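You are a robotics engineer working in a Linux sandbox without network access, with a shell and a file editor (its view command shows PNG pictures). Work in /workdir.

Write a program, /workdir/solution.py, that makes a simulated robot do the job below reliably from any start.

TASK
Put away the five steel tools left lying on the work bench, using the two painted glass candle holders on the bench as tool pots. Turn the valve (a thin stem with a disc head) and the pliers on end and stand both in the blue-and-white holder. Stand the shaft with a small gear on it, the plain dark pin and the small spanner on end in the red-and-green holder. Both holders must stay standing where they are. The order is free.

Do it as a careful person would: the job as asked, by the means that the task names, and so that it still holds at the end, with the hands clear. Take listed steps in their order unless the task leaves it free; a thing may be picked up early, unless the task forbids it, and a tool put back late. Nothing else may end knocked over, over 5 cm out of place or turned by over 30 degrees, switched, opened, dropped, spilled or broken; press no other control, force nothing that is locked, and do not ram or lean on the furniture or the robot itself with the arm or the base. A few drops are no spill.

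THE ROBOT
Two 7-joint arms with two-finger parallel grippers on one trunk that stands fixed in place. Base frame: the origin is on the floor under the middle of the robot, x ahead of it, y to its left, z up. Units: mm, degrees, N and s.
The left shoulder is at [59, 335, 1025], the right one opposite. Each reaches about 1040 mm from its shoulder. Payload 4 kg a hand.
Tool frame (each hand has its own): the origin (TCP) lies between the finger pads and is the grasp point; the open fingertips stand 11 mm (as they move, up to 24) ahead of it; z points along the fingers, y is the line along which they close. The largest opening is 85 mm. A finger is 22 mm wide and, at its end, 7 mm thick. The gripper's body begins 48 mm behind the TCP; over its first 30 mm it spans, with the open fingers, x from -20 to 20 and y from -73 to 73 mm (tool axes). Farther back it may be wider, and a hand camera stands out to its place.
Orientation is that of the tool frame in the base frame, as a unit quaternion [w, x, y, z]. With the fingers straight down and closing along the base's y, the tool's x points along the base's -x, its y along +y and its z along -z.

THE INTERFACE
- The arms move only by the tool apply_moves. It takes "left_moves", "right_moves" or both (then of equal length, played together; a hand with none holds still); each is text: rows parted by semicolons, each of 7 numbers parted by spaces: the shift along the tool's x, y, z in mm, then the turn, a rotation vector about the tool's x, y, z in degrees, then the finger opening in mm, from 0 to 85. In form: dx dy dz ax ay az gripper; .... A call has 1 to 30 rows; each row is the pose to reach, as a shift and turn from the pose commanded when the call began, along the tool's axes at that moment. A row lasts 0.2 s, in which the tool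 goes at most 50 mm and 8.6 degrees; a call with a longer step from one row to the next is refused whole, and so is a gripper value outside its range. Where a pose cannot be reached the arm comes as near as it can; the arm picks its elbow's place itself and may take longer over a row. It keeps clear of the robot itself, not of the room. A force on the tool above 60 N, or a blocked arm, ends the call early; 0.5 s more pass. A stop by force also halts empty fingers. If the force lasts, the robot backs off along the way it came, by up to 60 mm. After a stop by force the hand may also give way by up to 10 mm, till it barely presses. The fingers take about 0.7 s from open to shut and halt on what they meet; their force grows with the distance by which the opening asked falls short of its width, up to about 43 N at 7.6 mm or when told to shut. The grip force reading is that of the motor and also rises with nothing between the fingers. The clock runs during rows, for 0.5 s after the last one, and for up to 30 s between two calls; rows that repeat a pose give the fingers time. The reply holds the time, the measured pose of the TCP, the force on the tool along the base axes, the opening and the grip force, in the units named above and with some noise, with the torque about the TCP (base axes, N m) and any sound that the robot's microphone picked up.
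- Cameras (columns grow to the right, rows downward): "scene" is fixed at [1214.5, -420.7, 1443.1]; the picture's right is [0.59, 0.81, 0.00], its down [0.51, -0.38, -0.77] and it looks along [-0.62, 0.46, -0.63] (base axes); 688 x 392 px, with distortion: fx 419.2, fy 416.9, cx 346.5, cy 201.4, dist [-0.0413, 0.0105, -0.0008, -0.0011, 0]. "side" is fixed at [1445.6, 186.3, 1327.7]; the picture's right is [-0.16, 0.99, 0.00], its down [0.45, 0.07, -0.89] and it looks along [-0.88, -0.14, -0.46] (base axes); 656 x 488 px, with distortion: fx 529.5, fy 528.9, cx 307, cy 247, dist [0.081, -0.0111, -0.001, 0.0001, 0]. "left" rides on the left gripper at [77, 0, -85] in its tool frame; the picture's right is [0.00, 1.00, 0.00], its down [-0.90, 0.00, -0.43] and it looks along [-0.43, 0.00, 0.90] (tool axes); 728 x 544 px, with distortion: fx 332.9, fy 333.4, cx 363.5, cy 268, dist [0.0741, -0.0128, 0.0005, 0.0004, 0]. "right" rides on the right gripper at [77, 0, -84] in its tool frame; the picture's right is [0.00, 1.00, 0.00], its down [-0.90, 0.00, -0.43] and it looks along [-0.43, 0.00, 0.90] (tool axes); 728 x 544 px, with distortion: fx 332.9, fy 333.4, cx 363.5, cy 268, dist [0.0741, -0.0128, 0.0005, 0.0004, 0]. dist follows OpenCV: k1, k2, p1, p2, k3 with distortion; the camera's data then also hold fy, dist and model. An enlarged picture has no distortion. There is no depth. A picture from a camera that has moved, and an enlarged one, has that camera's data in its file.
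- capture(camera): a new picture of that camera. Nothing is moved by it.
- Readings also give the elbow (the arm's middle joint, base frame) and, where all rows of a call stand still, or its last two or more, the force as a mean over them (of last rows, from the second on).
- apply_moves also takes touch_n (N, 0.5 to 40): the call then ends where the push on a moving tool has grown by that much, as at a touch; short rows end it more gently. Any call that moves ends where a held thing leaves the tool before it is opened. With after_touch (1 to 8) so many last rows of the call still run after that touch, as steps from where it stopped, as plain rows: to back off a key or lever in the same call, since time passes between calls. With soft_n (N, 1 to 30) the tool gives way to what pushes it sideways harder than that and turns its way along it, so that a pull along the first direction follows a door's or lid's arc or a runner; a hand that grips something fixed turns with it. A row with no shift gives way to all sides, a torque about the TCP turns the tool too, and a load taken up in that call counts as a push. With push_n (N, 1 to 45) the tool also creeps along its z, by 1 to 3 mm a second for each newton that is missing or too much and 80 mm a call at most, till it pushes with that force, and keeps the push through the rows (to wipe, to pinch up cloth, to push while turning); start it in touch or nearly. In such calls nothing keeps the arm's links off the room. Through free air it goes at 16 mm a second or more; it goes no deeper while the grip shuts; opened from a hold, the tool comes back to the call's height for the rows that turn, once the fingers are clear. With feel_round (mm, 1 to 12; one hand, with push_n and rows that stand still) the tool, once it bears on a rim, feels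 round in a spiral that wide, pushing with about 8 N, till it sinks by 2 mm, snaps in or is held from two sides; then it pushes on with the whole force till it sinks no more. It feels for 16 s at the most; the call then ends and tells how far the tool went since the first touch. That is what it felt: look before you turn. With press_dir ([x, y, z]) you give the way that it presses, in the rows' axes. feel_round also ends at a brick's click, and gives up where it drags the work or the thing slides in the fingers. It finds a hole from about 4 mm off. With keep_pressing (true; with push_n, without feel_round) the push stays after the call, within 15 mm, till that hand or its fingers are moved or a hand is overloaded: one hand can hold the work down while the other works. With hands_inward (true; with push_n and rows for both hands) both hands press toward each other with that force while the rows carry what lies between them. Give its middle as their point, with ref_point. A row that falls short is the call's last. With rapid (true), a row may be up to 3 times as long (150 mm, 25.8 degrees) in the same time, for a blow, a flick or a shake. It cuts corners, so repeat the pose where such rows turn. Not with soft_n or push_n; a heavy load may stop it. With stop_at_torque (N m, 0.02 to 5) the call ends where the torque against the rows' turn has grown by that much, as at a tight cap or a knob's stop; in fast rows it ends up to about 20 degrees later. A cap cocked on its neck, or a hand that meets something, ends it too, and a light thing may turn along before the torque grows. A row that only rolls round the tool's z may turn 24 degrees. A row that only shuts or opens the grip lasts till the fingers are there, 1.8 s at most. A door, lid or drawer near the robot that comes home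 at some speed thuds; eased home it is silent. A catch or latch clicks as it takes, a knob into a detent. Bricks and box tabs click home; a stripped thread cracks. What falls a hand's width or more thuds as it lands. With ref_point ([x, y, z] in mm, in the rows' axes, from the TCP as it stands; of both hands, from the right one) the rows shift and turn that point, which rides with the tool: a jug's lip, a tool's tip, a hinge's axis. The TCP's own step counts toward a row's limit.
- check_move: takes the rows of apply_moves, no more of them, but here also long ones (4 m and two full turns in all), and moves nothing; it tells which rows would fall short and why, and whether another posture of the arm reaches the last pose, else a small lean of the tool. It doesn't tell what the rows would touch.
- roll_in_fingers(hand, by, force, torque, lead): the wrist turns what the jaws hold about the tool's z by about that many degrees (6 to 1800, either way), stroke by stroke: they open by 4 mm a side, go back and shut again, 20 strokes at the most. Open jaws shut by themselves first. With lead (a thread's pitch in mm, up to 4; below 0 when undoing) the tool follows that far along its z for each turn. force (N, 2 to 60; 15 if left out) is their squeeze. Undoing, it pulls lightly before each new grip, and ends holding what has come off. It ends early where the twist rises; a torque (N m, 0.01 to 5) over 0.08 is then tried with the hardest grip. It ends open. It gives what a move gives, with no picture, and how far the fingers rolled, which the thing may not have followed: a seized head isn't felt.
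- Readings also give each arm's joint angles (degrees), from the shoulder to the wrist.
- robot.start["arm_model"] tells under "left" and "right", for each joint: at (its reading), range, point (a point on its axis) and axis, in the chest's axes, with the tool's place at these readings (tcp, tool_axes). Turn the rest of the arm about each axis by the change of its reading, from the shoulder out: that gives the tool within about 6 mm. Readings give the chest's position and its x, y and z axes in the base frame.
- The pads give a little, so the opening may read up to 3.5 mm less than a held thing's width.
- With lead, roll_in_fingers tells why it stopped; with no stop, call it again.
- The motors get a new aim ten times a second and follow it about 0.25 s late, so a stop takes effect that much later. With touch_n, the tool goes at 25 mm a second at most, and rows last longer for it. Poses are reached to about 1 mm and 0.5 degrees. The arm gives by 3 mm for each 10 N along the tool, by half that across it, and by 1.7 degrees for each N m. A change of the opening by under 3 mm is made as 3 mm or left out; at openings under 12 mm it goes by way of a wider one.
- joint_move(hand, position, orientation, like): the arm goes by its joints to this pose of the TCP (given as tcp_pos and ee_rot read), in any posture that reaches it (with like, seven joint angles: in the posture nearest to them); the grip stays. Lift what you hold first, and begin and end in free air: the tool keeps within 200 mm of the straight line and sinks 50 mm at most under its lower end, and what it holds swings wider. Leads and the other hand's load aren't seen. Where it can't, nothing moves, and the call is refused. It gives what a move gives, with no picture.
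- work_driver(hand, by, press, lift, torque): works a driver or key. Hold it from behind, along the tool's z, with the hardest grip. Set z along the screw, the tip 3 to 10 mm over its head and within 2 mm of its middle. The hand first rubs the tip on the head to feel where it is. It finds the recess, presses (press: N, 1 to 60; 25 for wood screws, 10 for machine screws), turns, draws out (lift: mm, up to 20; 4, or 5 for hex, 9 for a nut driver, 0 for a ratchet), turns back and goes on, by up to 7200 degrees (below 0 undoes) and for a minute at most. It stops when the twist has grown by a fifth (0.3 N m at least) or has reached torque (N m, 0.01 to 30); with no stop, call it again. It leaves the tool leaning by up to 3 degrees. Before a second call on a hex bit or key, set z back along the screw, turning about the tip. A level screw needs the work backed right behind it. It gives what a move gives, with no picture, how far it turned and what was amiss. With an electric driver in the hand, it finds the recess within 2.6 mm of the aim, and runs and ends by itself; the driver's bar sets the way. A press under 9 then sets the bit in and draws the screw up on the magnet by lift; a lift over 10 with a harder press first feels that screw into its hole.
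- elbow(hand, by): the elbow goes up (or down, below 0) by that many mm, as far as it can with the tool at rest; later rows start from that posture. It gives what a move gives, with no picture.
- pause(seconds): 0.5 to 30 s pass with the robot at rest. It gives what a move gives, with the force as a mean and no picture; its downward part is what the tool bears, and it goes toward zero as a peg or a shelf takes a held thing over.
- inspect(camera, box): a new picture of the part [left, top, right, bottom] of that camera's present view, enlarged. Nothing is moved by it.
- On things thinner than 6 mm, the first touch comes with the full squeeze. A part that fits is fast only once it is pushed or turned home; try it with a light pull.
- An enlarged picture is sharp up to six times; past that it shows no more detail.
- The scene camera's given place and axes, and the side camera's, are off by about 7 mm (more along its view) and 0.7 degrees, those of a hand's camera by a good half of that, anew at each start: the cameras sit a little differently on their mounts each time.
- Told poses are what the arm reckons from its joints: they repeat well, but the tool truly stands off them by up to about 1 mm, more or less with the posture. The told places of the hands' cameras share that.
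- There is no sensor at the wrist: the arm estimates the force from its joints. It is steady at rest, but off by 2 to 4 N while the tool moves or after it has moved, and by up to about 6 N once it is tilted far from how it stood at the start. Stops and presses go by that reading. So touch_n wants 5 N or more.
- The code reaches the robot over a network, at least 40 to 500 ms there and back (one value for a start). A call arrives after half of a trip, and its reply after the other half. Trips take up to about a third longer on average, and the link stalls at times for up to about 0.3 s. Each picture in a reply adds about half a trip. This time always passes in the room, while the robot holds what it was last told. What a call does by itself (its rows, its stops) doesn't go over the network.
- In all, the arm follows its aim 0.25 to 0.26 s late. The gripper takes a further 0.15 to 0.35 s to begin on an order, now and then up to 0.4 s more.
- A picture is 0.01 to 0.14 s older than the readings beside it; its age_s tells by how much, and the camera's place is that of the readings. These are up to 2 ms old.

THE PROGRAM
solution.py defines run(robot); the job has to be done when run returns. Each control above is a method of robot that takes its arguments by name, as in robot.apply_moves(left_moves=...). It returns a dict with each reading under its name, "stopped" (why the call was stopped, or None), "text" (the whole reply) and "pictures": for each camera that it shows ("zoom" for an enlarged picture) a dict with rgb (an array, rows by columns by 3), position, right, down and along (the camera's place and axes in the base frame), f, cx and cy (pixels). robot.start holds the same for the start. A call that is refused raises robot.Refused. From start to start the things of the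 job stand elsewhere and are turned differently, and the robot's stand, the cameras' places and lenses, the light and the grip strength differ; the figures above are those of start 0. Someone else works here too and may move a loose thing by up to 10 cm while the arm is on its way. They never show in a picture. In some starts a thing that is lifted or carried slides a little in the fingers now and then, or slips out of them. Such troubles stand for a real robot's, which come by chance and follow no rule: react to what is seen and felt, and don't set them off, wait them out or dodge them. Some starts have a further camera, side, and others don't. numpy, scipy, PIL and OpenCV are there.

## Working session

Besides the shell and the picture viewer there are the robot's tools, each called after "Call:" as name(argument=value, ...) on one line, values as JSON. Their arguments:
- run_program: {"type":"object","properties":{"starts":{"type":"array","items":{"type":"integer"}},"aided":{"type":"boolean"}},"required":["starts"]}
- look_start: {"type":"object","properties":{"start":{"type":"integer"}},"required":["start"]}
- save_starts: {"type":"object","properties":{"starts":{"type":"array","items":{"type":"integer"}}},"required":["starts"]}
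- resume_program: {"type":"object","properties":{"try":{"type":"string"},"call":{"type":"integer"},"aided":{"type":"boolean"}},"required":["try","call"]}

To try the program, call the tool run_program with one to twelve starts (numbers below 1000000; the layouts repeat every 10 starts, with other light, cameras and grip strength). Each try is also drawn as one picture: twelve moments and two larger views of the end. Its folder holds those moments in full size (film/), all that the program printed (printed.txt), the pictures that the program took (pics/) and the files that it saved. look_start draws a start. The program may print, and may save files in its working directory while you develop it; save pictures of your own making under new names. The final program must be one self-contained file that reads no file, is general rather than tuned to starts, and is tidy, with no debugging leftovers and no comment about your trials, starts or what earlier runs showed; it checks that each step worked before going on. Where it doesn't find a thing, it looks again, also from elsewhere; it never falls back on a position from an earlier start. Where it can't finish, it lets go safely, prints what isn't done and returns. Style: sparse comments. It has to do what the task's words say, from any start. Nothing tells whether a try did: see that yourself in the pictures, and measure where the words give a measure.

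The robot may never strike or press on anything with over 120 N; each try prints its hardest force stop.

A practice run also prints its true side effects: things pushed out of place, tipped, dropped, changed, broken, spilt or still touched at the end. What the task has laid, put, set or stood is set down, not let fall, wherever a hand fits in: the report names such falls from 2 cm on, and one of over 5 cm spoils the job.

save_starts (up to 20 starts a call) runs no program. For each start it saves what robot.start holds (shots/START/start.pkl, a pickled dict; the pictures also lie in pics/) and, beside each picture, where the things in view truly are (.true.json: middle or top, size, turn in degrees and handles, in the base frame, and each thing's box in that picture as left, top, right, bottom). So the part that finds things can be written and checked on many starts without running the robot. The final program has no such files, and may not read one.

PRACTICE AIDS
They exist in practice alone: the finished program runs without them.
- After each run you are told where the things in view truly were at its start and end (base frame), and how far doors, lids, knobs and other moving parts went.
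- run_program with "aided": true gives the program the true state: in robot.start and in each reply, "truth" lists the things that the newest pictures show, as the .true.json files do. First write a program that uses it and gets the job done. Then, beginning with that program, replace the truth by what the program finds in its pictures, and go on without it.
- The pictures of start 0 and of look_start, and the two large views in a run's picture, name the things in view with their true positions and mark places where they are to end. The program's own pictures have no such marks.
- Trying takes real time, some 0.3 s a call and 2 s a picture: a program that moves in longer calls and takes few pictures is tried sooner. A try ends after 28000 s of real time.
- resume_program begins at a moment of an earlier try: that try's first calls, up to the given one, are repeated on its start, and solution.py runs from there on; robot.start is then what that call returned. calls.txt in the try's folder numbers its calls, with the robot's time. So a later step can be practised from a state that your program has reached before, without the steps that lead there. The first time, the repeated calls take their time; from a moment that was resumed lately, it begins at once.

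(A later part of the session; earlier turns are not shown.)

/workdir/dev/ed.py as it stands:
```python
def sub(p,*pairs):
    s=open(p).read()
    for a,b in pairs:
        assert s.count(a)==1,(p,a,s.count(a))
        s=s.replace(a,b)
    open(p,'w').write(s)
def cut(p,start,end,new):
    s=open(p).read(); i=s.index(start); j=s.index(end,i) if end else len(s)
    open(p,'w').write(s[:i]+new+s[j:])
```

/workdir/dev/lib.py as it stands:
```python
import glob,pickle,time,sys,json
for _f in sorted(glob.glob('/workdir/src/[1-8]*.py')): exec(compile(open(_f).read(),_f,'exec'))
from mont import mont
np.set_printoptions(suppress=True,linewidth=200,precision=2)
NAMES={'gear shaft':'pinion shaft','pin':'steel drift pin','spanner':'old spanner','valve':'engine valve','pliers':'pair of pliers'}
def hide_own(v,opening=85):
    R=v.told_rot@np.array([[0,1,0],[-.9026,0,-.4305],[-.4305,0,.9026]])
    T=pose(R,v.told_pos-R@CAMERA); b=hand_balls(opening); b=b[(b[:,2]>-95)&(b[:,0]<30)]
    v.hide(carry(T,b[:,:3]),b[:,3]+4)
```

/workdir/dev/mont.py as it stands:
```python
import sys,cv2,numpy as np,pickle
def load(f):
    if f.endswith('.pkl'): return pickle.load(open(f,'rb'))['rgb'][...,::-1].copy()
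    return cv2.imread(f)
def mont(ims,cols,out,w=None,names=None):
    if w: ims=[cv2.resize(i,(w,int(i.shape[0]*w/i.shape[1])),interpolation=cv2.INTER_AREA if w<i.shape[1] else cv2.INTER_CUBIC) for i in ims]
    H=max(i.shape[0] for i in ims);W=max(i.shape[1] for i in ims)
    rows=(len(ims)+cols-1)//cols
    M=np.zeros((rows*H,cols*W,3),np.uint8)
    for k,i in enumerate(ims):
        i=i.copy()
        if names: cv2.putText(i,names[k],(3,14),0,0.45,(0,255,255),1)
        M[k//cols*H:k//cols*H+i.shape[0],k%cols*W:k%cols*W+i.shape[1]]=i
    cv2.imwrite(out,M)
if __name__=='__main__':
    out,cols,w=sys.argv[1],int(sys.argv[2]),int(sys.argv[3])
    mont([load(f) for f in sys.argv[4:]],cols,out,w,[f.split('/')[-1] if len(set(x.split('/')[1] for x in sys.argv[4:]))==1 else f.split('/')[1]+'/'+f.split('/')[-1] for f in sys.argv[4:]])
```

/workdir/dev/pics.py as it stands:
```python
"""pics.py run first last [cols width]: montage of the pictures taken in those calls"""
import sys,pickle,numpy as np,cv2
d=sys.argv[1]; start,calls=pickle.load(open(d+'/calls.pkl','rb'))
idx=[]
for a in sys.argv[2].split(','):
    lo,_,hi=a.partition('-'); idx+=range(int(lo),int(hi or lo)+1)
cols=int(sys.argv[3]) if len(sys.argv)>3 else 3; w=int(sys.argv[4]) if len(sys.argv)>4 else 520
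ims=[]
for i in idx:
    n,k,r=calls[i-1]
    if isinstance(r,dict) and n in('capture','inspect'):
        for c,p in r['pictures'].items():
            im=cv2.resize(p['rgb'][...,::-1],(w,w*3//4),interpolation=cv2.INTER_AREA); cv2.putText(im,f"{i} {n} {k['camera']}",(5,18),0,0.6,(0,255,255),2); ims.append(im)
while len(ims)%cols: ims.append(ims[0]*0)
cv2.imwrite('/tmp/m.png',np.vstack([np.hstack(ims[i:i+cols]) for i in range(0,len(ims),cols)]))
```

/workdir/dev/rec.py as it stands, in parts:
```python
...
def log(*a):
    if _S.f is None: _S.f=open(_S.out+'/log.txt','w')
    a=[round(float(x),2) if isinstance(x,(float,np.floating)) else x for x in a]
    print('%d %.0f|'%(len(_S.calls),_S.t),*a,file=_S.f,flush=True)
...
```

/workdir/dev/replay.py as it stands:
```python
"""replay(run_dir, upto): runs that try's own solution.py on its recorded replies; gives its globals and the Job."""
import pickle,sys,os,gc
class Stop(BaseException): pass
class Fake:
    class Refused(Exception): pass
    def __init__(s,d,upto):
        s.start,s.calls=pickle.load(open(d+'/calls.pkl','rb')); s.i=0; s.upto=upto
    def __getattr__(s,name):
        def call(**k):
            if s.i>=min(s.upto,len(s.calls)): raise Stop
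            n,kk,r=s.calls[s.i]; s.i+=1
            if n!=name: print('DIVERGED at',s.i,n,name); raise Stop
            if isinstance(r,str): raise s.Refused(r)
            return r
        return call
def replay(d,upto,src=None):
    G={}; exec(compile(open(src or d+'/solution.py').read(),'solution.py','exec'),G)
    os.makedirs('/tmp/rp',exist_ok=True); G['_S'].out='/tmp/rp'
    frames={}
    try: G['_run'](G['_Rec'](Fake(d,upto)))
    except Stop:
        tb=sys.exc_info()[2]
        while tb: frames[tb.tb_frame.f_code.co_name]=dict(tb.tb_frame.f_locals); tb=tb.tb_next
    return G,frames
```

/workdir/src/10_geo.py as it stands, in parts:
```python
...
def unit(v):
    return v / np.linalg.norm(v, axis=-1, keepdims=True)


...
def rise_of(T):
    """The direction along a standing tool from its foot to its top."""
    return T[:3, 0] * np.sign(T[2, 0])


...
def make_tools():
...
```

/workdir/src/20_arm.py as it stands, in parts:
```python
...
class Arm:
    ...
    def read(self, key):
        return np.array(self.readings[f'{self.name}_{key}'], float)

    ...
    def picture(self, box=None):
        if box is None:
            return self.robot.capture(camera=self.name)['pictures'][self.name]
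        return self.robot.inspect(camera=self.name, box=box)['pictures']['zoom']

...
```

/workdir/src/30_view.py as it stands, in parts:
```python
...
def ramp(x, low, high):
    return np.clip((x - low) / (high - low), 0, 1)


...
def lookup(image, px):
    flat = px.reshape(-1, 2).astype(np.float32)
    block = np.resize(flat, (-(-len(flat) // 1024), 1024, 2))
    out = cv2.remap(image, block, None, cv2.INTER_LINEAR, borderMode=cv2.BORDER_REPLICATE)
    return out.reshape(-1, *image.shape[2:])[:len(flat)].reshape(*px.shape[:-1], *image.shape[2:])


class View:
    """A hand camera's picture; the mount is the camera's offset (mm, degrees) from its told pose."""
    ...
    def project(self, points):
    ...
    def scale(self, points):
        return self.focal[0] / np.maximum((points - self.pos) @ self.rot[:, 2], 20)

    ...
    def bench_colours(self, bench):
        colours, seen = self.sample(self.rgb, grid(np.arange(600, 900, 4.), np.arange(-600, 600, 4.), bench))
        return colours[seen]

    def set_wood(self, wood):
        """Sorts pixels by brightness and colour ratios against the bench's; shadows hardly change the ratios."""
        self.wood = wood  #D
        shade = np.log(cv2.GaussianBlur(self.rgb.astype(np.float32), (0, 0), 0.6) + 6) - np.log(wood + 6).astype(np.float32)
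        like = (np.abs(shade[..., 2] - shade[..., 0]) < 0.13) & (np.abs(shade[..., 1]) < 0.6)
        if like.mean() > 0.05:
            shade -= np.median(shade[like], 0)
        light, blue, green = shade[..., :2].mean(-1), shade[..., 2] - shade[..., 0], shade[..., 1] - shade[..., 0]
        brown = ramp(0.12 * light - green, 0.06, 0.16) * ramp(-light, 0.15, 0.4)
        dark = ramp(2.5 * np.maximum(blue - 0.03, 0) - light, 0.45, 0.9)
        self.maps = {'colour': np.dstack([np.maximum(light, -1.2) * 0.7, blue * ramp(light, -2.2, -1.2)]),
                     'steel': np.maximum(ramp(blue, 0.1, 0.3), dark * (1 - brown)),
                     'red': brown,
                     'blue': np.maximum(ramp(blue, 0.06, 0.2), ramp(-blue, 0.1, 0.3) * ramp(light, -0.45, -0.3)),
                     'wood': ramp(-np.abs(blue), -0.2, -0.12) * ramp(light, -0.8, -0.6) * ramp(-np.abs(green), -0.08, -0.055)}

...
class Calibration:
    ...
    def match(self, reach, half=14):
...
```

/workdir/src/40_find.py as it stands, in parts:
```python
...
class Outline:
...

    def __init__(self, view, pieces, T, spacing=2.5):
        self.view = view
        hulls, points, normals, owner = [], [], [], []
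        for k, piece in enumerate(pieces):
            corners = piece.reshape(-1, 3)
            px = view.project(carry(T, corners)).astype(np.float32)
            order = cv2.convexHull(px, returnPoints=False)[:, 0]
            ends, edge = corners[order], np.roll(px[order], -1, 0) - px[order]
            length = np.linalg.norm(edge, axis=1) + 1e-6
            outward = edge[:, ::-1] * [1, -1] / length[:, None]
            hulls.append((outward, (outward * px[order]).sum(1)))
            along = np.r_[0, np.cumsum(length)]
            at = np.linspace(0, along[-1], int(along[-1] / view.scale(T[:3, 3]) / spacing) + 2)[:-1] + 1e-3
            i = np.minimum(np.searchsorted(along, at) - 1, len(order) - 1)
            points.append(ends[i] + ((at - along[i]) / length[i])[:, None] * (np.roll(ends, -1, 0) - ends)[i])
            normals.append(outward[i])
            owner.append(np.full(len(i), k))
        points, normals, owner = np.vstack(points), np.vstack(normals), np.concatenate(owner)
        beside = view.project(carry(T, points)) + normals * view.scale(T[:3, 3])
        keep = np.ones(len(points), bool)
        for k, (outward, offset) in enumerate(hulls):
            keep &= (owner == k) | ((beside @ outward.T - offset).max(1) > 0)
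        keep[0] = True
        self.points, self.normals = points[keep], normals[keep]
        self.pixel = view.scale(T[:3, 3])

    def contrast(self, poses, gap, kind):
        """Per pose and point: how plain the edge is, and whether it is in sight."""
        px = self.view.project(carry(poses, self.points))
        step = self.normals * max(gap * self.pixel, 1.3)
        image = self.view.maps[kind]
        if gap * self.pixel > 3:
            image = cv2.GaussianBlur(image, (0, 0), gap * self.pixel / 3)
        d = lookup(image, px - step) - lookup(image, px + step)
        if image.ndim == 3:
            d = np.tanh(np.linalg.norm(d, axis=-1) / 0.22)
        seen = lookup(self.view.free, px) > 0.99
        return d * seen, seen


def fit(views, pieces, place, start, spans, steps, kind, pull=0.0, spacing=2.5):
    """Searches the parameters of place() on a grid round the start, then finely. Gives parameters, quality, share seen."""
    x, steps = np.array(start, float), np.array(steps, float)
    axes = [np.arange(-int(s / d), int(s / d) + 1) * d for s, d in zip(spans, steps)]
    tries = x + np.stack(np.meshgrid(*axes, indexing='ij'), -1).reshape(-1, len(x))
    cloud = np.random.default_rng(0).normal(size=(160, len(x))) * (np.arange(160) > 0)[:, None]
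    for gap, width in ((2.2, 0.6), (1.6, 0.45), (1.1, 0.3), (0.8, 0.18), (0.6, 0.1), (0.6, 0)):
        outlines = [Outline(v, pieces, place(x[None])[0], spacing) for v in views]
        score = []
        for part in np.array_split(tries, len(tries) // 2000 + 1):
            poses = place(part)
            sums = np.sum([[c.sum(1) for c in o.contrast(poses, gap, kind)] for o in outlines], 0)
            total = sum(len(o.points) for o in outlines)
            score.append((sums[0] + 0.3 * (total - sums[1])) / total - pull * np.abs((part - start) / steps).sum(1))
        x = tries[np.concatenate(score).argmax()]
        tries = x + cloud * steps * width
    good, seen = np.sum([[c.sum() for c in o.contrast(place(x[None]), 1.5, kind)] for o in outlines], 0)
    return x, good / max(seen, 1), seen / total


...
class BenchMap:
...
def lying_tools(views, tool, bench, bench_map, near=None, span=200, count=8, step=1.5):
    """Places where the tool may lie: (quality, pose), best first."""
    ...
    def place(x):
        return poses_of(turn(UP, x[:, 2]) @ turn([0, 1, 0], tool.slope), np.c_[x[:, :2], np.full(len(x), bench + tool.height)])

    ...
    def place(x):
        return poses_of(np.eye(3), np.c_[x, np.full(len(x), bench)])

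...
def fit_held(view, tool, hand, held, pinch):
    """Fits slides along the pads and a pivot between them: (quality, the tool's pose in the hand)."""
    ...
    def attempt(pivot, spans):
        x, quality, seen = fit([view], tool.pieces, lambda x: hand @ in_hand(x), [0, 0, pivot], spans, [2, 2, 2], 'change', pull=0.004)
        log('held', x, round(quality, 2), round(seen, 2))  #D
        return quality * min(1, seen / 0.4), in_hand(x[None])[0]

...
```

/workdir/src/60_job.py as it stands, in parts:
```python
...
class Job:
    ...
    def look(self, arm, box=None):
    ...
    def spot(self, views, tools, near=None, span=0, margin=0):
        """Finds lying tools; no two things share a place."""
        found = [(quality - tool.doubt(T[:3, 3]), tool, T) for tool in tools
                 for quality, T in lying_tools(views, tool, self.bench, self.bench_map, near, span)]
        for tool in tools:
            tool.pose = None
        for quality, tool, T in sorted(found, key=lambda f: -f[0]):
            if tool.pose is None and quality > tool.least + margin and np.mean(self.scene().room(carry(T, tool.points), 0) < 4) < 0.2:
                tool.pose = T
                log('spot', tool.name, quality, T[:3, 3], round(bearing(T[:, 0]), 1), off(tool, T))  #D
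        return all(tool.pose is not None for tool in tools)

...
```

Call:
resume_program(try="011_start100", call=118, aided=true)

```text
start 100: the program ran to its end; ended at 243 s after 14 calls; force stops 0; side effects: none; picture: runs/013_start100/film.png
truly, at the start (base frame, mm): engine valve middle [822.0, 154.0, 810.0], turned 32.0 degrees; candle holder top [706.0, 33.0, 806.0], turned 123.0 degrees; pinion shaft middle [714.0, 300.0, 812.0], turned -90.0 degrees; candle holder top [834.0, -175.0, 806.0], turned -142.0 degrees; steel drift pin middle [783.0, -300.0, 805.0], turned -90.0 degrees; old spanner middle [721.0, -200.0, 802.0], turned -90.0 degrees; pair of pliers middle [752.0, 424.0, 804.0], turned -90.0 degrees; painted candle holder middle [706.0, 33.0, 837.0], turned -175.0 degrees; painted candle holder middle [834.0, -175.0, 837.0], turned -73.0 degrees
truly, at the end (base frame, mm): engine valve middle [822.0, 154.0, 810.0], turned 32.0 degrees; candle holder top [706.0, 33.0, 806.0], turned 123.0 degrees; pinion shaft middle [829.0, -175.0, 850.0], turned 79.0 degrees; candle holder top [834.0, -175.0, 806.0], turned -142.0 degrees; steel drift pin middle [856.0, -190.0, 853.0], turned 51.0 degrees; old spanner middle [854.0, -157.0, 855.0], turned 135.0 degrees; pair of pliers middle [752.0, 424.0, 804.0], turned -90.0 degrees; painted candle holder middle [834.0, -175.0, 837.0], turned -73.0 degrees; corded bracelet middle [950.0, -140.0, 808.0], turned -90.0 degrees; painted candle holder middle [706.0, 33.0, 837.0], turned -175.0 degrees; leather strap middle [915.0, -350.0, 802.0], turned -92.0 degrees; leather strap middle [970.0, -330.0, 802.0], turned -90.0 degrees; ribbon bracelet middle [1025.0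, -50.0, 812.0], turned -90.0 degrees; leather key fob middle [950.0, 41.0, 803.0], turned -90.0 degrees; brown fob rivet middle [950.0, 55.0, 810.0], slid to 0.0 (shut 0.0, open 3.0); leather wallet middle [950.0, -540.0, 808.0], turned -90.0 degrees
truly, parts that move: pliers handle turns from 0 (shut) to 28 (open) degrees: -0 at the start, -0 to -0 on the way, -0 at the end; brown fob key ring turns from -120 (shut) to 120 (open) degrees: -0.1 at the start, -0.1 to -0.1 on the way, -0.1 at the end; brown fob rivet slides from 0 (shut) to 3 (open) mm: 0 at the start, 0 to 0 on the way, 0 at the end; tag drawer slides from 0 (shut) to 320 (open) mm: 0 at the start, 0 to 0 on the way, 0 at the end; burnisher switch turns from 0 (shut) to 60 (open) degrees: 0 at the start, 0 to 0 on the way, 0 at the end; tool drawer slides from 0 (shut) to 320 (open) mm: 0 at the start, 0 to 0 on the way, 0 at the end; strap drawer slides from 0 (shut) to 320 (open) mm: 0 at the start, 0 to 0 on the way, 0 at the end; teal fob rivet slides from 0 (shut) to 3 (open) mm: 0 at the start, 0 to 0 on the way, 0 at the end
before [ 795.  -174.7  910.1] 9.2 [('pinion ', [816.0, -178.0, 862.0], 7), ('steel d', [854.0, -190.0, 852.0], 10), ('old spa', [854.0, -157.0, 855.0], 7)]
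open [ 795.  -174.7  910. ] 17.9 [('pinion ', [813.0, -175.0, 862.0], 10), ('steel d', [854.0, -190.0, 852.0], 10), ('old spa', [854.0, -157.0, 855.0], 7)]
wait [ 795.  -174.7  910.1] 17.9 [('pinion ', [813.0, -175.0, 862.0], 10), ('steel d', [854.0, -190.0, 852.0], 10), ('old spa', [854.0, -157.0, 855.0], 7)]
back [ 789.1 -174.2  915.4] 17.9 [('pinion ', [829.0, -175.0, 850.0], 43), ('steel d', [856.0, -190.0, 853.0], 7), ('old spa', [854.0, -157.0, 855.0], 7)]
back [ 784.5 -172.7  921.9] 17.9 [('pinion ', [829.0, -175.0, 850.0], 43), ('steel d', [856.0, -190.0, 853.0], 7), ('old spa', [854.0, -157.0, 855.0], 7)]
back [ 778.6 -172.2  928.5] 17.9 [('pinion ', [829.0, -175.0, 850.0], 43), ('steel d', [856.0, -190.0, 853.0], 7), ('old spa', [854.0, -157.0, 855.0], 7)]
back [ 773.3 -171.9  933.4] 17.9 [('pinion ', [829.0, -175.0, 850.0], 43), ('steel d', [856.0, -190.0, 853.0], 7), ('old spa', [854.0, -157.0, 855.0], 7)]
```

```bash
cd /workdir && awk '$1>=176 && $1<=195' runs/011_start100/log.txt | grep "held\|in hand\|floor" | cut -c1-150; ls runs/011_start100/d1[789]*; python3 dev/mont.py /tmp/m.png 1 1300 runs/011_start100/d178.jpg runs/011_start100/d181.jpg
```

```text
178 333| held [14.2  2.1 -0.4] 0.85 0.56
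178 333| in hand 0.85 err[-0.6  5.3 -1.4] tilt 2/87 err[  1.1   5.1 -15.7] tilt 2/88
181 336| held [-0.   0.1 -0. ] 0.89 0.82
181 336| in hand 0.89 err[  0.5   4.2 -15.6] tilt 2/87 err[  0.7   4.2 -15.6] tilt 2/87
185 346| floor -8.9 [ 0.4 -0.6 -1.2] 19.6
runs/011_start100/d178.jpg
runs/011_start100/d181.jpg
runs/011_start100/d193.jpg
```

View /tmp/m.png

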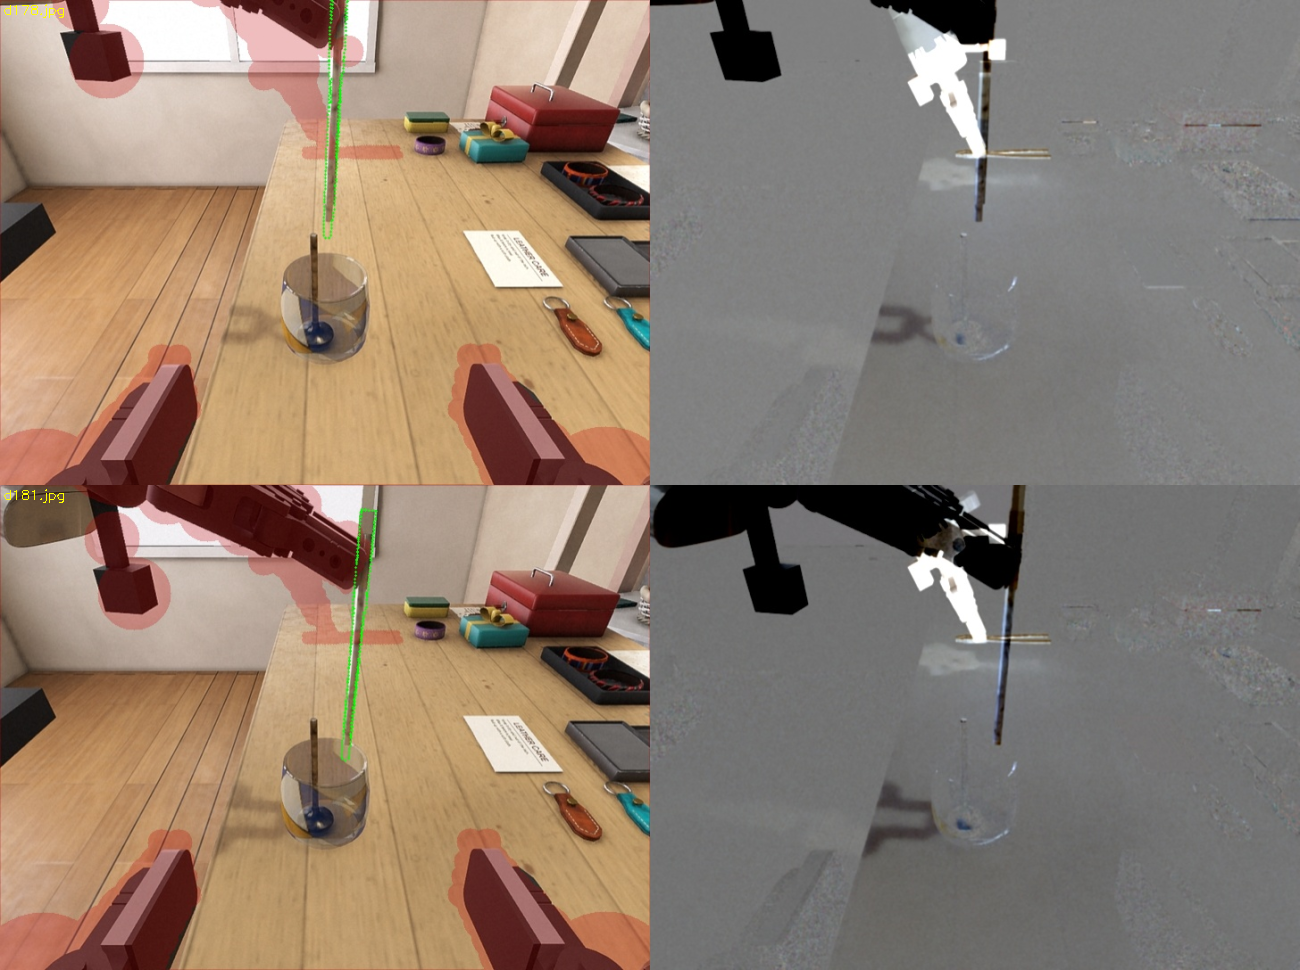

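```bash
cd /workdir && cat > /tmp/e.py <<'EOF'
exec(open('dev/ed.py').read())
sub('src/40_find.py',
 ("def __init__(self, view, pieces, T, spacing=2.5):","def __init__(self, view, pieces, T, spacing=2.5, ends=0):"),
 ("        self.pixel = view.scale(T[:3, 3])\n","""        self.pixel = view.scale(T[:3, 3])
        axis = unit(view.project(T[:3, 3] + T[:3, 0]) - view.project(T[:3, 3]))
        self.weights = 1 + ends * (self.normals @ axis) ** 2
"""),
 ("""        \"\"\"Per pose and point: how plain the edge is, and whether it is in sight.\"\"\"""","""        \"\"\"Per pose and point, weighted: how plain the edge is, and whether it is in sight.\"\"\""""),
 ("seen = lookup(self.view.free, px) > 0.99\n        return d * seen, seen","seen = (lookup(self.view.free, px) > 0.99) * self.weights\n        return d * seen, seen"),
 ("kind, pull=0.0, spacing=2.5):","kind, pull=0.0, **outline):"),
 ("place(x[None])[0], spacing) for v","place(x[None])[0], **outline) for v"),
 ("total = sum(len(o.points) for o in outlines)","total = sum(o.weights.sum() for o in outlines)"),
 ("spans, [2, 2, 2], 'change', pull=0.004)","spans, [2, 2, 2], 'change', 0.004, ends=ENDS)"))
EOF
python3 /tmp/e.py; cat > dev/t13.py <<'EOF'
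import sys; sys.path.insert(0,'/workdir/dev')
import lib
from lib import *
lib.log=lambda *a:None
from multiprocessing import Pool
def one(a):
    f,e=a; lib.ENDS=e
    d=pickle.load(open(f,'rb')); v=View.__new__(View); v.__dict__.update(d['views'][0]); v.maps={'change':v.change.astype(np.float32)}
    t=[t for t in make_tools() if t.name==d['tool']][0]
    c=[x for x in d['truth'] if x['name']==NAMES[t.name]]
    if not c: return None
    q,h=fit_held(v,t,d['hand'],d['held'],d['pinch']); T=d['hand']@h
    err=T[:3,3]-c[0]['centre']; al=err@rise_of(T); tilt=c[0]['tilt']; tilt=min(tilt,180-tilt)
    return t.name,q,al,np.linalg.norm(err-al*rise_of(T)),np.degrees(np.arccos(min(1,abs(T[2,0]))))-tilt,f
fs=sorted(glob.glob('/workdir/runs/011_*/held*.pkl')+glob.glob('/workdir/runs/010_start[0156]/held*.pkl'))
for e in map(float,sys.argv[1:]):
    with Pool(8) as p: R=[r for r in p.map(one,[(f,e) for f in fs]) if r]
    print('ends',e)
    for n in NAMES:
        a=np.array([r[1:5] for r in R if r[0]==n]); print('  ',n[:7],len(a),'qmin %.2f'%a[:,0].min(),'along',np.percentile(a[:,1],[0,10,50,90,100]).round(1),'lat',np.percentile(a[:,2],[50,100]).round(1),'tilt',np.percentile(a[:,3],[0,50,100]).round(1))
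EOF
nproc; OMP_NUM_THREADS=1 python3 dev/t13.py 0 4 10
```

```text
2multiprocessing.pool.RemoteTraceback: 
"""
Traceback (most recent call last):
  File "/workdir/dev/t13.py", line 12, in one
    q,h=fit_held(v,t,d['hand'],d['held'],d['pinch']); T=d['hand']@h
        ~~~~~~~~^^^^^^^^^^^^^^^^^^^^^^^^^^^^^^^^^^^^
  File "/workdir/src/40_find.py", line 206, in fit_held
    best = attempt(0, (12, 8, 12))
  File "/workdir/src/40_find.py", line 202, in attempt
    x, quality, seen = fit([view], tool.pieces, lambda x: hand @ in_hand(x), [0, 0, pivot], spans, [2, 2, 2], 'change', 0.004, ends=ENDS)
                       ~~~^^^^^^^^^^^^^^^^^^^^^^^^^^^^^^^^^^^^^^^^^^^^^^^^^^^^^^^^^^^^^^^^^^^^^^^^^^^^^^^^^^^^^^^^^^^^^^^^^^^^^^^^^^^^^^^
  File "/workdir/src/40_find.py", line 57, in fit
    outlines = [Outline(v, pieces, place(x[None])[0], **outline) for v in views]
                ~~~~~~~^^^^^^^^^^^^^^^^^^^^^^^^^^^^^^^^^^^^^^^^^
  File "/workdir/src/40_find.py", line 34, in __init__
    self.weights = 1 + ends * (self.normals @ axis) ** 2
                       ~~~~~^~~~~~~~~~~~~~~~~~~~~~~~~~~~
ValueError: operands could not be broadcast together with shapes (18,3) (128,) 
"""

The above exception was the direct cause of the following exception:

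Traceback (most recent call last):
  File "/workdir/dev/t13.py", line 17, in <module>
    with Pool(8) as p: R=[r for r in p.map(one,[(f,e) for f in fs]) if r]
                                     ~~~~~^^^^^^^^^^^^^^^^^^^^^^^^^
ValueError: operands could not be broadcast together with shapes (18,3) (128,) 
```

```bash
cd /workdir && sed -i 's/self.weights = 1 + ends \* (self.normals @ axis)/self.weights = 1 + ends * (self.normals @ axis)/; s/kind, pull=0.0, \*\*outline):/kind, pull=0.0, **drawing):/; s/place(x\[None\])\[0\], \*\*outline)/place(x[None])[0], **drawing)/' src/40_find.py && sed -i 's/lib.ENDS=e/lib.END_W=e/; s/Pool(8)/Pool(2)/' dev/t13.py && sed -i 's/ends=ENDS/end_weight=END_W/; s/spacing=2.5, ends=0/spacing=2.5, end_weight=0/; s/1 + ends \*/1 + end_weight */' src/40_find.py && OMP_NUM_THREADS=1 python3 dev/t13.py 0 4 10
```

```text
ends 0.0
   gear sh 26 qmin 0.94 along [-2.  -1.4  0.   0.9  1.2] lat [1.  2.8] tilt [-0.9 -0.2  0.6]
   pin 24 qmin 0.95 along [-0.5 -0.2  0.8  2.2  2.5] lat [1.2 4. ] tilt [-1.7 -0.1  1.5]
   spanner 24 qmin 0.87 along [-2.3 -0.6  0.5  1.2  2.4] lat [0.9 3.2] tilt [-1.9  0.3  0.8]
   valve 24 qmin 0.96 along [-3.4 -2.7 -0.6  0.   0.7] lat [1.  2.6] tilt [-1.  -0.5  1.9]
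   pliers 25 qmin 0.84 along [-15.7  -8.1  -1.1  -0.3   0.5] lat [3.8 5.3] tilt [-0.8  0.1  0.7]
ends 4.0
   gear sh 26 qmin 0.93 along [-1.6 -1.3 -0.   1.1  1.5] lat [1.  2.8] tilt [-1.6 -0.1  0.7]
   pin 24 qmin 0.91 along [-0.6 -0.2  1.   2.3  2.5] lat [1.3 4. ] tilt [-1.6 -0.1  1.6]
   spanner 24 qmin 0.85 along [-3.  -1.2  0.3  1.5  2.5] lat [0.9 3.2] tilt [-1.9  0.1  0.7]
   valve 24 qmin 0.94 along [-3.3 -2.7 -0.5  0.3  0.7] lat [0.8 2.5] tilt [-1.4 -0.5  1.8]
   pliers 25 qmin 0.82 along [-15.9  -1.7  -0.7  -0.2   0.3] lat [3.8 5.3] tilt [-0.8 -0.   0.7]
ends 10.0
   gear sh 26 qmin 0.87 along [-1.6 -1.4 -0.1  1.1  1.4] lat [1.  2.9] tilt [-1.6 -0.1  0.7]
   pin 24 qmin 0.90 along [-0.8 -0.3  1.   2.3  2.6] lat [1.2 4.1] tilt [-1.6 -0.2  1.5]
   spanner 24 qmin 0.84 along [-3.1 -1.3  0.3  1.3  2.6] lat [0.9 3.3] tilt [-2.   0.1  0.6]
   valve 24 qmin 0.93 along [-3.2 -2.7 -0.5  0.3  0.7] lat [0.9 2.5] tilt [-1.5 -0.5  0.5]
   pliers 25 qmin 0.80 along [-15.9  -1.8  -0.7  -0.1   0.3] lat [3.7 5.4] tilt [-0.8 -0.1  1.1]
```

```bash
cd /workdir && awk '$1>=106 && $1<=160' runs/011_start103/log.txt | grep "spot\|TROUBLE\|PLAN" | cut -c1-150; awk '$1>=140 && $1<=183' runs/011_start107/log.txt | grep "place\|floor\|stood\|standing\|holder" | cut -c1-220
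```

```text
106 206| PLAN gear shaft left (1, -40, 9, 35, 1, 0, 0) 0.0 5.4
112 232| spot gear shaft 0.76 [662.  300.5 811.4] -0.1 err[-2.   0.5 -0.6] tilt 90/0
117 242| spot gear shaft 0.43 [637.2 241.9 811.4] 1.3 err[-0.8  1.9 -0.6] tilt 90/0
117 242| TROUBLE the gear shaft is not where it was
119 247| PLAN gear shaft right (1, -40, 9, 35, 1, 0, 0) 0.0 5.5
131 299| TROUBLE the gear shaft is not where it was
148 338| spot gear shaft 0.45 [637.  240.4 811.4] 0.6 err[-1.   0.4 -0.6] tilt 90/0
148 338| PLAN gear shaft right (1, -40, 9, 45, 1, 0, 0) 0.7 5.4
156 383| spot gear shaft 0.68 [636.1 239.5 811.4] 1.2 err[-1.9 -0.5 -0.6] tilt 90/0
157 380| holder red 0.71 [ 747.4 -298.1  799.9] err[-2.6 -0.1]
157 380| place 5.4 lean 6.0 dir -175.0 [-12.   -1.    6.4] 30.08
160 383| holder red 0.65 [ 747.4 -298.5  799.9] err[-2.6 -0.5]
160 383| place 5.5 lean 6.0 dir -175.0 [-12.   -1.    6.4] 1.57
162 388| floor 27.4 [ 1.9  0.9 -0.4] 8.7
164 388| holder red 0.69 [ 746.8 -298.6  799.9] err[-3.2 -0.6]
168 392| holder red 0.69 [ 747.4 -298.6  799.9] err[-2.6 -0.6]
168 392| place 8.4 lean 6.0 dir 135.0 [-8.5  8.5  6.4] 34.94
171 395| holder red 0.63 [ 748.1 -297.1  799.9] err[-1.9  0.9]
171 395| place 6.7 lean 6.0 dir 135.0 [-8.5  8.5  6.4] 3.15
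175 406| floor -1.9 [1.4 1.6 1.5] 8.7
177 406| holder red 0.7 [ 743.6 -294.9  799.9] err[-1.4 -0.9]
183 413| holder red 0.7 [ 742.7 -293.1  799.9] err[-2.3  0.9]
183 413| standing [(array([-22. ,   0.1,   8.3]), np.float64(0.5), np.float64(0.78)), (array([-0.9, 14.5,  3.7]), np.float64(0.45), np.float64(0.67)), (array([35. , 36.7,  0.4]), np.float64(0.74), np.float64(0.66))]
183 413| stood 0.74 err[ 9.5  1.7 -3. ] tilt 41/47 [('spanner', 'err[-14.8  10.2  -7.6] tilt 27/49'), ('pin', 'err[ -0.6 -12.7  -3.7] tilt 38/49'), ('gear shaft', 'err[-7.5 17.4 11.5] tilt 41/84')]
```

```bash
cd /workdir && python3 dev/pics.py runs/011_start103 117,131-133,156,161 3 460; awk '$1>=119 && $1<=163' runs/011_start103/log.txt | grep -v "| held" | cut -c1-130
```

```text
119 247| PLAN gear shaft right (1, -40, 9, 35, 1, 0, 0) 0.0 5.5
119 247| travel left 3 [-51.  -2. -34. 106. -10.  53.  21.] [ 466.  400. 1090.]
122 273| travel right 5 [ 48.  61. -36.  49.  67.  70. -84.] [563. 240. 913.]
127 289| post 4.2 [ 103. -385. -230.] [0.1 1.  0. ]
127 289| travel left 3 [  -9.   48.  -34.   39.  -14.   78. -115.] [ 721.  113. 1130.]
131 299| TROUBLE the gear shaft is not where it was
134 300| travel right 3 [-51.  -2. -34. 106. -10.  53.  21.] [ 466. -400. 1090.]
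137 310| travel left 2 [-14.  16. -34.  96.  20.  51. -28.] [ 558.  242. 1042.]
140 316| travel left 4 [ -46.   19.  -61.   88. -160.  -65.  -12.] [ 539.  331. 1093.]
145 331| travel left 2 [ -13.   49.  -40.   34. -153.  -89.  -78.] [ 736.  335. 1078.]
148 338| spot gear shaft 0.45 [637.  240.4 811.4] 0.6 err[-1.   0.4 -0.6] tilt 90/0
148 338| PLAN gear shaft right (1, -40, 9, 45, 1, 0, 0) 0.7 5.4
148 338| travel right 3 [ 50.  61. -36.  59.  81.  70. -99.] [556. 240. 907.]
151 370| post 4.4 [ 103. -385. -230.] [0.1 1.  0. ]
151 370| post 5.4 [  88. -330. -308.] [0.1 1.  0. ]
151 370| NO POST
151 370| travel left 4 [-51.  -2. -34. 106. -10.  53.  21.] [ 466.  400. 1090.]
156 383| spot gear shaft 0.68 [636.1 239.5 811.4] 1.2 err[-1.9 -0.5 -0.6] tilt 90/0
159 393| touch 800.08 stopped in row 21 (right hand): the force on the tool changed by as much as was asked; the commanded pose no
161 394| spot gear shaft 0.53 [635.  240.2 811.4] -179.8 err[-3.   0.2 -0.6] tilt 90/0
163 397| grip 9.2 9 20.6 [ 3.1 -0.2  2.4] [-0.4  0.3  0.3]
```

View /tmp/m.png

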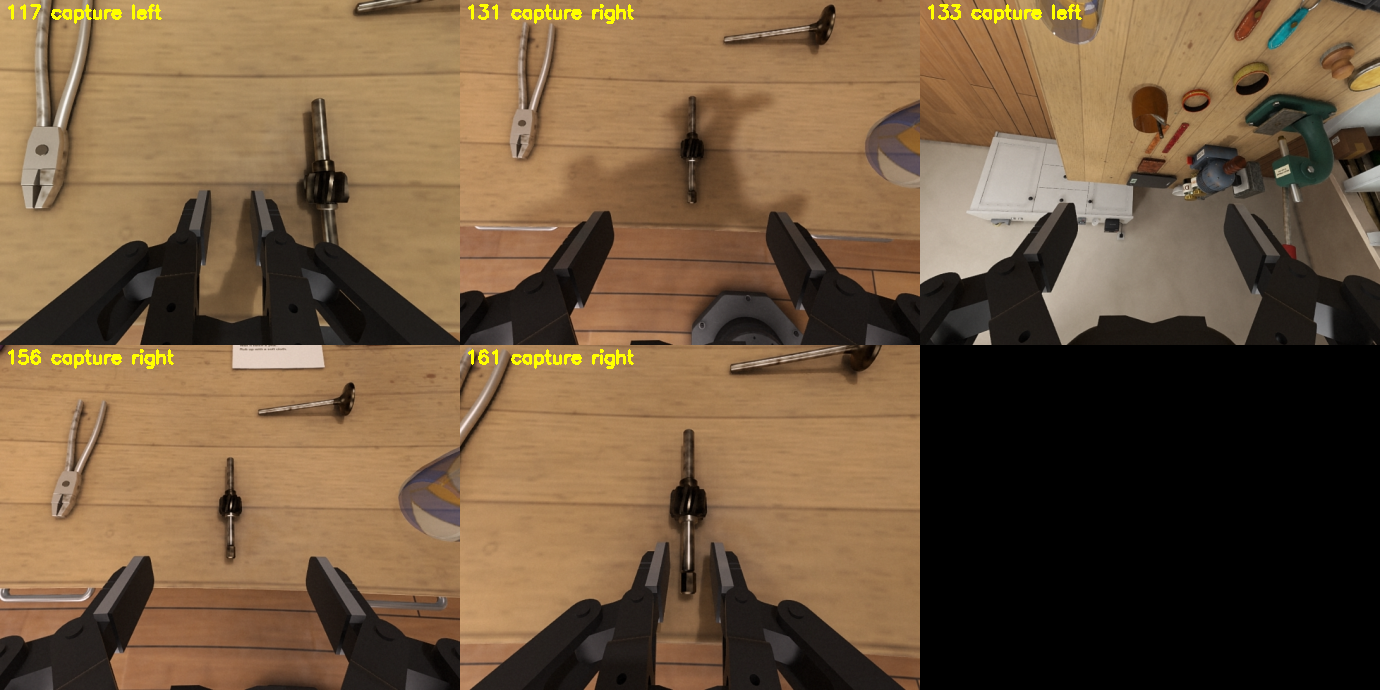

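```bash
cd /workdir && cat > /tmp/r.py <<'EOF'
import sys; sys.path.insert(0,'/workdir/dev')
from replay import *
import numpy as np, cv2
G,F=replay('/workdir/runs/011_start103',131)
job=F['run']['job']; tool=job.tools[2]
import pickle
s,calls=pickle.load(open('/workdir/runs/011_start103/calls.pkl','rb'))
arm=job.arms[1]; arm.picture=lambda box=None: calls[130][2]['pictures']['right']
v=job.look(arm)
print([(round(q,2),T[:3,3]) for q,T in G['lying_tools']([v],tool,job.bench,job.bench_map,np.array([637,242,811.]),120)])
v2=G['View'](arm.picture(),'right',arm.mount); v2.set_wood(job.wood['right'])
cv2.imwrite('/tmp/m.png',np.hstack([v.maps['steel']*255,v2.maps['steel']*255]))
EOF
python3 /tmp/r.py
```

```text
[(np.float64(0.33), array([636.7, 240.1, 811.4])), (np.float64(0.14), array([677.2, 247.3, 811.4])), (np.float64(0.11), array([592.4, 241.5, 811.4]))][ WARN:0@60.689] global loadsave.cpp:1063 imwrite_ Unsupported depth image for selected encoder is fallbacked to CV_8U.
```

View /tmp/m.png

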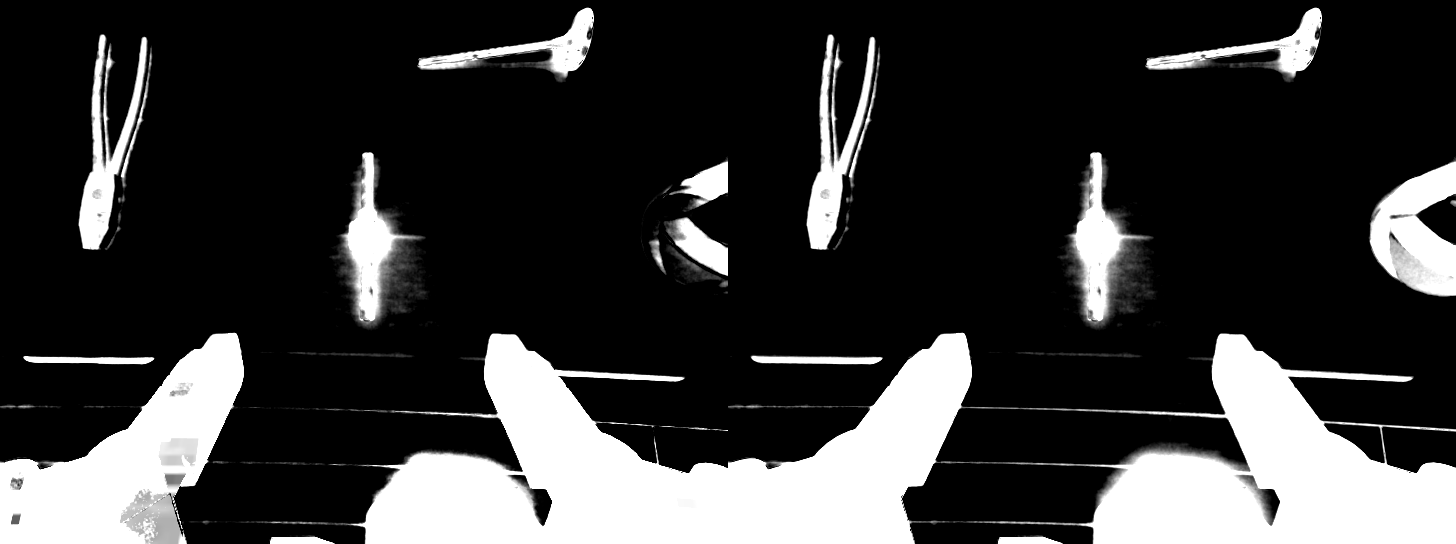

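```bash
cd /workdir && cat > /tmp/e.py <<'EOF'
exec(open('dev/ed.py').read())
sub('src/40_find.py',("end_weight=END_W","end_weight=4"),("attempt(0, (12, 8, 12))","attempt(0, (14, 8, 12))"))
sub('src/30_view.py',
 ("        dark = ramp(2.5 * np.maximum(blue - 0.03, 0) - light, 0.45, 0.9)\n",
  """        woody = ramp(-np.abs(blue), -0.2, -0.12) * ramp(-np.abs(green), -0.08, -0.055)
        weight = woody * ramp(light, -1.3, -0.9)
        shadow = np.minimum(0, cv2.GaussianBlur(light * weight, (0, 0), SG) / (cv2.GaussianBlur(weight, (0, 0), SG) + 0.02))
        dark = ramp(2.5 * np.maximum(blue - 0.03, 0) - light + SK * shadow, LO, LO + 0.45)
"""),
 ("'wood': ramp(-np.abs(blue), -0.2, -0.12) * ramp(light, -0.8, -0.6) * ramp(-np.abs(green), -0.08, -0.055)}","'wood': woody * ramp(light, -0.8, -0.6)}"))
EOF
python3 /tmp/e.py; cat > dev/t14.py <<'EOF'
import sys,re,os; sys.path.insert(0,'/workdir/dev')
import lib
from lib import *
lib.log=lambda *a:None
from multiprocessing import Pool
class BM:
    top=None
    @staticmethod
    def at(i,p): return np.full(p.shape[:-1],99.)
if not os.path.exists('/tmp/aims.pkl'):
    D=[]
    for d in sorted(glob.glob('/workdir/runs/01[01]_*')):
        s,calls=pickle.load(open(d+'/calls.pkl','rb')); wood={}
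        for h in('left','right'):
            wood[h]=np.median(np.vstack([View(c[2]['pictures'][h],h,np.zeros(6)).bench_colours(800) for c in calls[:18] if c[0]=='capture' and c[1]['camera']==h]),0)
        L=open(d+'/log.txt').read().split('\n')+(['131 1| spot gear shaft 0'] if '103' in d else [])
        for l in L:
            m=re.match(r'(\d+) \d+\| spot (\D+) ',l)
            if m and int(m[1])>18:
                i=int(m[1]); c=calls[i-1]; h=c[1]['camera']; t=[x for x in c[2]['truth'] if x['name']==NAMES[m[2]]]
                prev=[x[2] for x in calls[:i] if isinstance(x[2],dict) and h+'_width' in x[2]][-1]
                if t and t[0]['centre'][2]<815 and prev[h+'_tcp_pos'][2]<960: D.append((d[-7:]+':%d'%i,m[2],c[2]['pictures'][h],h,wood[h],prev[h+'_width'],np.array(t[0]['centre'],float)))
    pickle.dump(D,open('/tmp/aims.pkl','wb'))
D=pickle.load(open('/tmp/aims.pkl','rb')); TL={t.name:t for t in make_tools()}
def one(a):
    i,(lib.SG,lib.SK,lib.LO)=a; tag,n,p,h,wood,w,c=D[i]
    v=View(p,h,np.zeros(6)); hide_own(v,w); v.set_wood(wood)
    f=[q for q,T in lying_tools([v],TL[n],800,BM,c,24,1) if np.linalg.norm(T[:2,3]-c[:2])<12]
    return n,w>80,max(f+[0]),tag
for a in sys.argv[1:]:
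    par=eval(a)
    with Pool(2) as p: R=p.map(one,[(i,par) for i in range(len(D))])
    print(par)
    for far in(True,False): print('   ',' | '.join('%s %s'%(n[:5],np.percentile([r[2] for r in R if r[0]==n and r[1]==far],[0,15,50]).round(2)) for n in NAMES))
EOF
OMP_NUM_THREADS=1 python3 dev/t14.py 18,0,0.45 18,1,0.45 10,1,0.4 18,1,0.55
```

```text
(18, 0, 0.45)
    gear  [0.33 0.72 0.75] | pin [0. 0. 0.] | spann [0.63 0.7  0.83] | valve [0. 0. 0.] | plier [0. 0. 0.]
    gear  [0.44 0.57 0.6 ] | pin [0. 0. 0.] | spann [0.55 0.64 0.72] | valve [0. 0. 0.] | plier [0. 0. 0.]
(18, 1, 0.45)
    gear  [0.55 0.61 0.65] | pin [0. 0. 0.] | spann [0.61 0.77 0.86] | valve [0. 0. 0.] | plier [0. 0. 0.]
    gear  [0.35 0.51 0.59] | pin [0. 0. 0.] | spann [0.6  0.79 0.9 ] | valve [0. 0. 0.] | plier [0. 0. 0.]
(10, 1, 0.4)
    gear  [0.49 0.56 0.6 ] | pin [0. 0. 0.] | spann [0.57 0.81 0.88] | valve [0. 0. 0.] | plier [0. 0. 0.]
    gear  [0.33 0.46 0.55] | pin [0. 0. 0.] | spann [0.6  0.79 0.9 ] | valve [0. 0. 0.] | plier [0. 0. 0.]
(18, 1, 0.55)
    gear  [0.48 0.54 0.57] | pin [0. 0. 0.] | spann [0.58 0.81 0.88] | valve [0. 0. 0.] | plier [0. 0. 0.]
    gear  [0.36 0.43 0.54] | pin [0. 0. 0.] | spann [0.6 0.8 0.9] | valve [0. 0. 0.] | plier [0. 0. 0.]
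```

```bash
cd /workdir && sed -i 's/BM,c,24,1)/BM,c,100,2)/' dev/t14.py && OMP_NUM_THREADS=1 python3 dev/t14.py 18,0,0.45 18,1,0.45 30,1,0.4 18,0.6,0.42 18,1,0.33
```

```text
(18, 0, 0.45)
    gear  [0.33 0.72 0.76] | pin [0.   0.79 0.87] | spann [0.69 0.76 0.87] | valve [0.66 0.68 0.72] | plier [0.79 0.84 0.85]
    gear  [0.43 0.57 0.6 ] | pin [0.66 0.73 0.78] | spann [0.62 0.68 0.74] | valve [0.   0.54 0.6 ] | plier [0.6  0.61 0.67]
(18, 1, 0.45)
    gear  [0.55 0.61 0.65] | pin [0.56 0.88 0.92] | spann [0.73 0.82 0.91] | valve [0.   0.58 0.68] | plier [0.83 0.89 0.92]
    gear  [0.35 0.51 0.6 ] | pin [0.8  0.83 0.9 ] | spann [0.83 0.89 0.91] | valve [0.47 0.51 0.58] | plier [0.73 0.8  0.84]
(30, 1, 0.4)
    gear  [0.57 0.72 0.75] | pin [0.52 0.85 0.9 ] | spann [0.7  0.79 0.88] | valve [0.62 0.67 0.72] | plier [0.81 0.87 0.89]
    gear  [0.32 0.64 0.69] | pin [0.83 0.85 0.9 ] | spann [0.8  0.87 0.9 ] | valve [0.37 0.53 0.62] | plier [0.7  0.77 0.83]
(18, 0.6, 0.42)
    gear  [0.51 0.71 0.73] | pin [0.52 0.84 0.9 ] | spann [0.7  0.8  0.89] | valve [0.62 0.66 0.72] | plier [0.82 0.87 0.89]
    gear  [0.34 0.64 0.69] | pin [0.83 0.86 0.9 ] | spann [0.77 0.84 0.88] | valve [0.53 0.55 0.63] | plier [0.68 0.76 0.8 ]
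(18, 1, 0.33)
    gear  [0.58 0.71 0.74] | pin [0.52 0.85 0.9 ] | spann [0.69 0.78 0.87] | valve [0.63 0.69 0.73] | plier [0.82 0.87 0.89]
    gear  [0.3  0.62 0.67] | pin [0.83 0.85 0.91] | spann [0.8  0.87 0.9 ] | valve [0.52 0.56 0.63] | plier [0.71 0.78 0.83]
```

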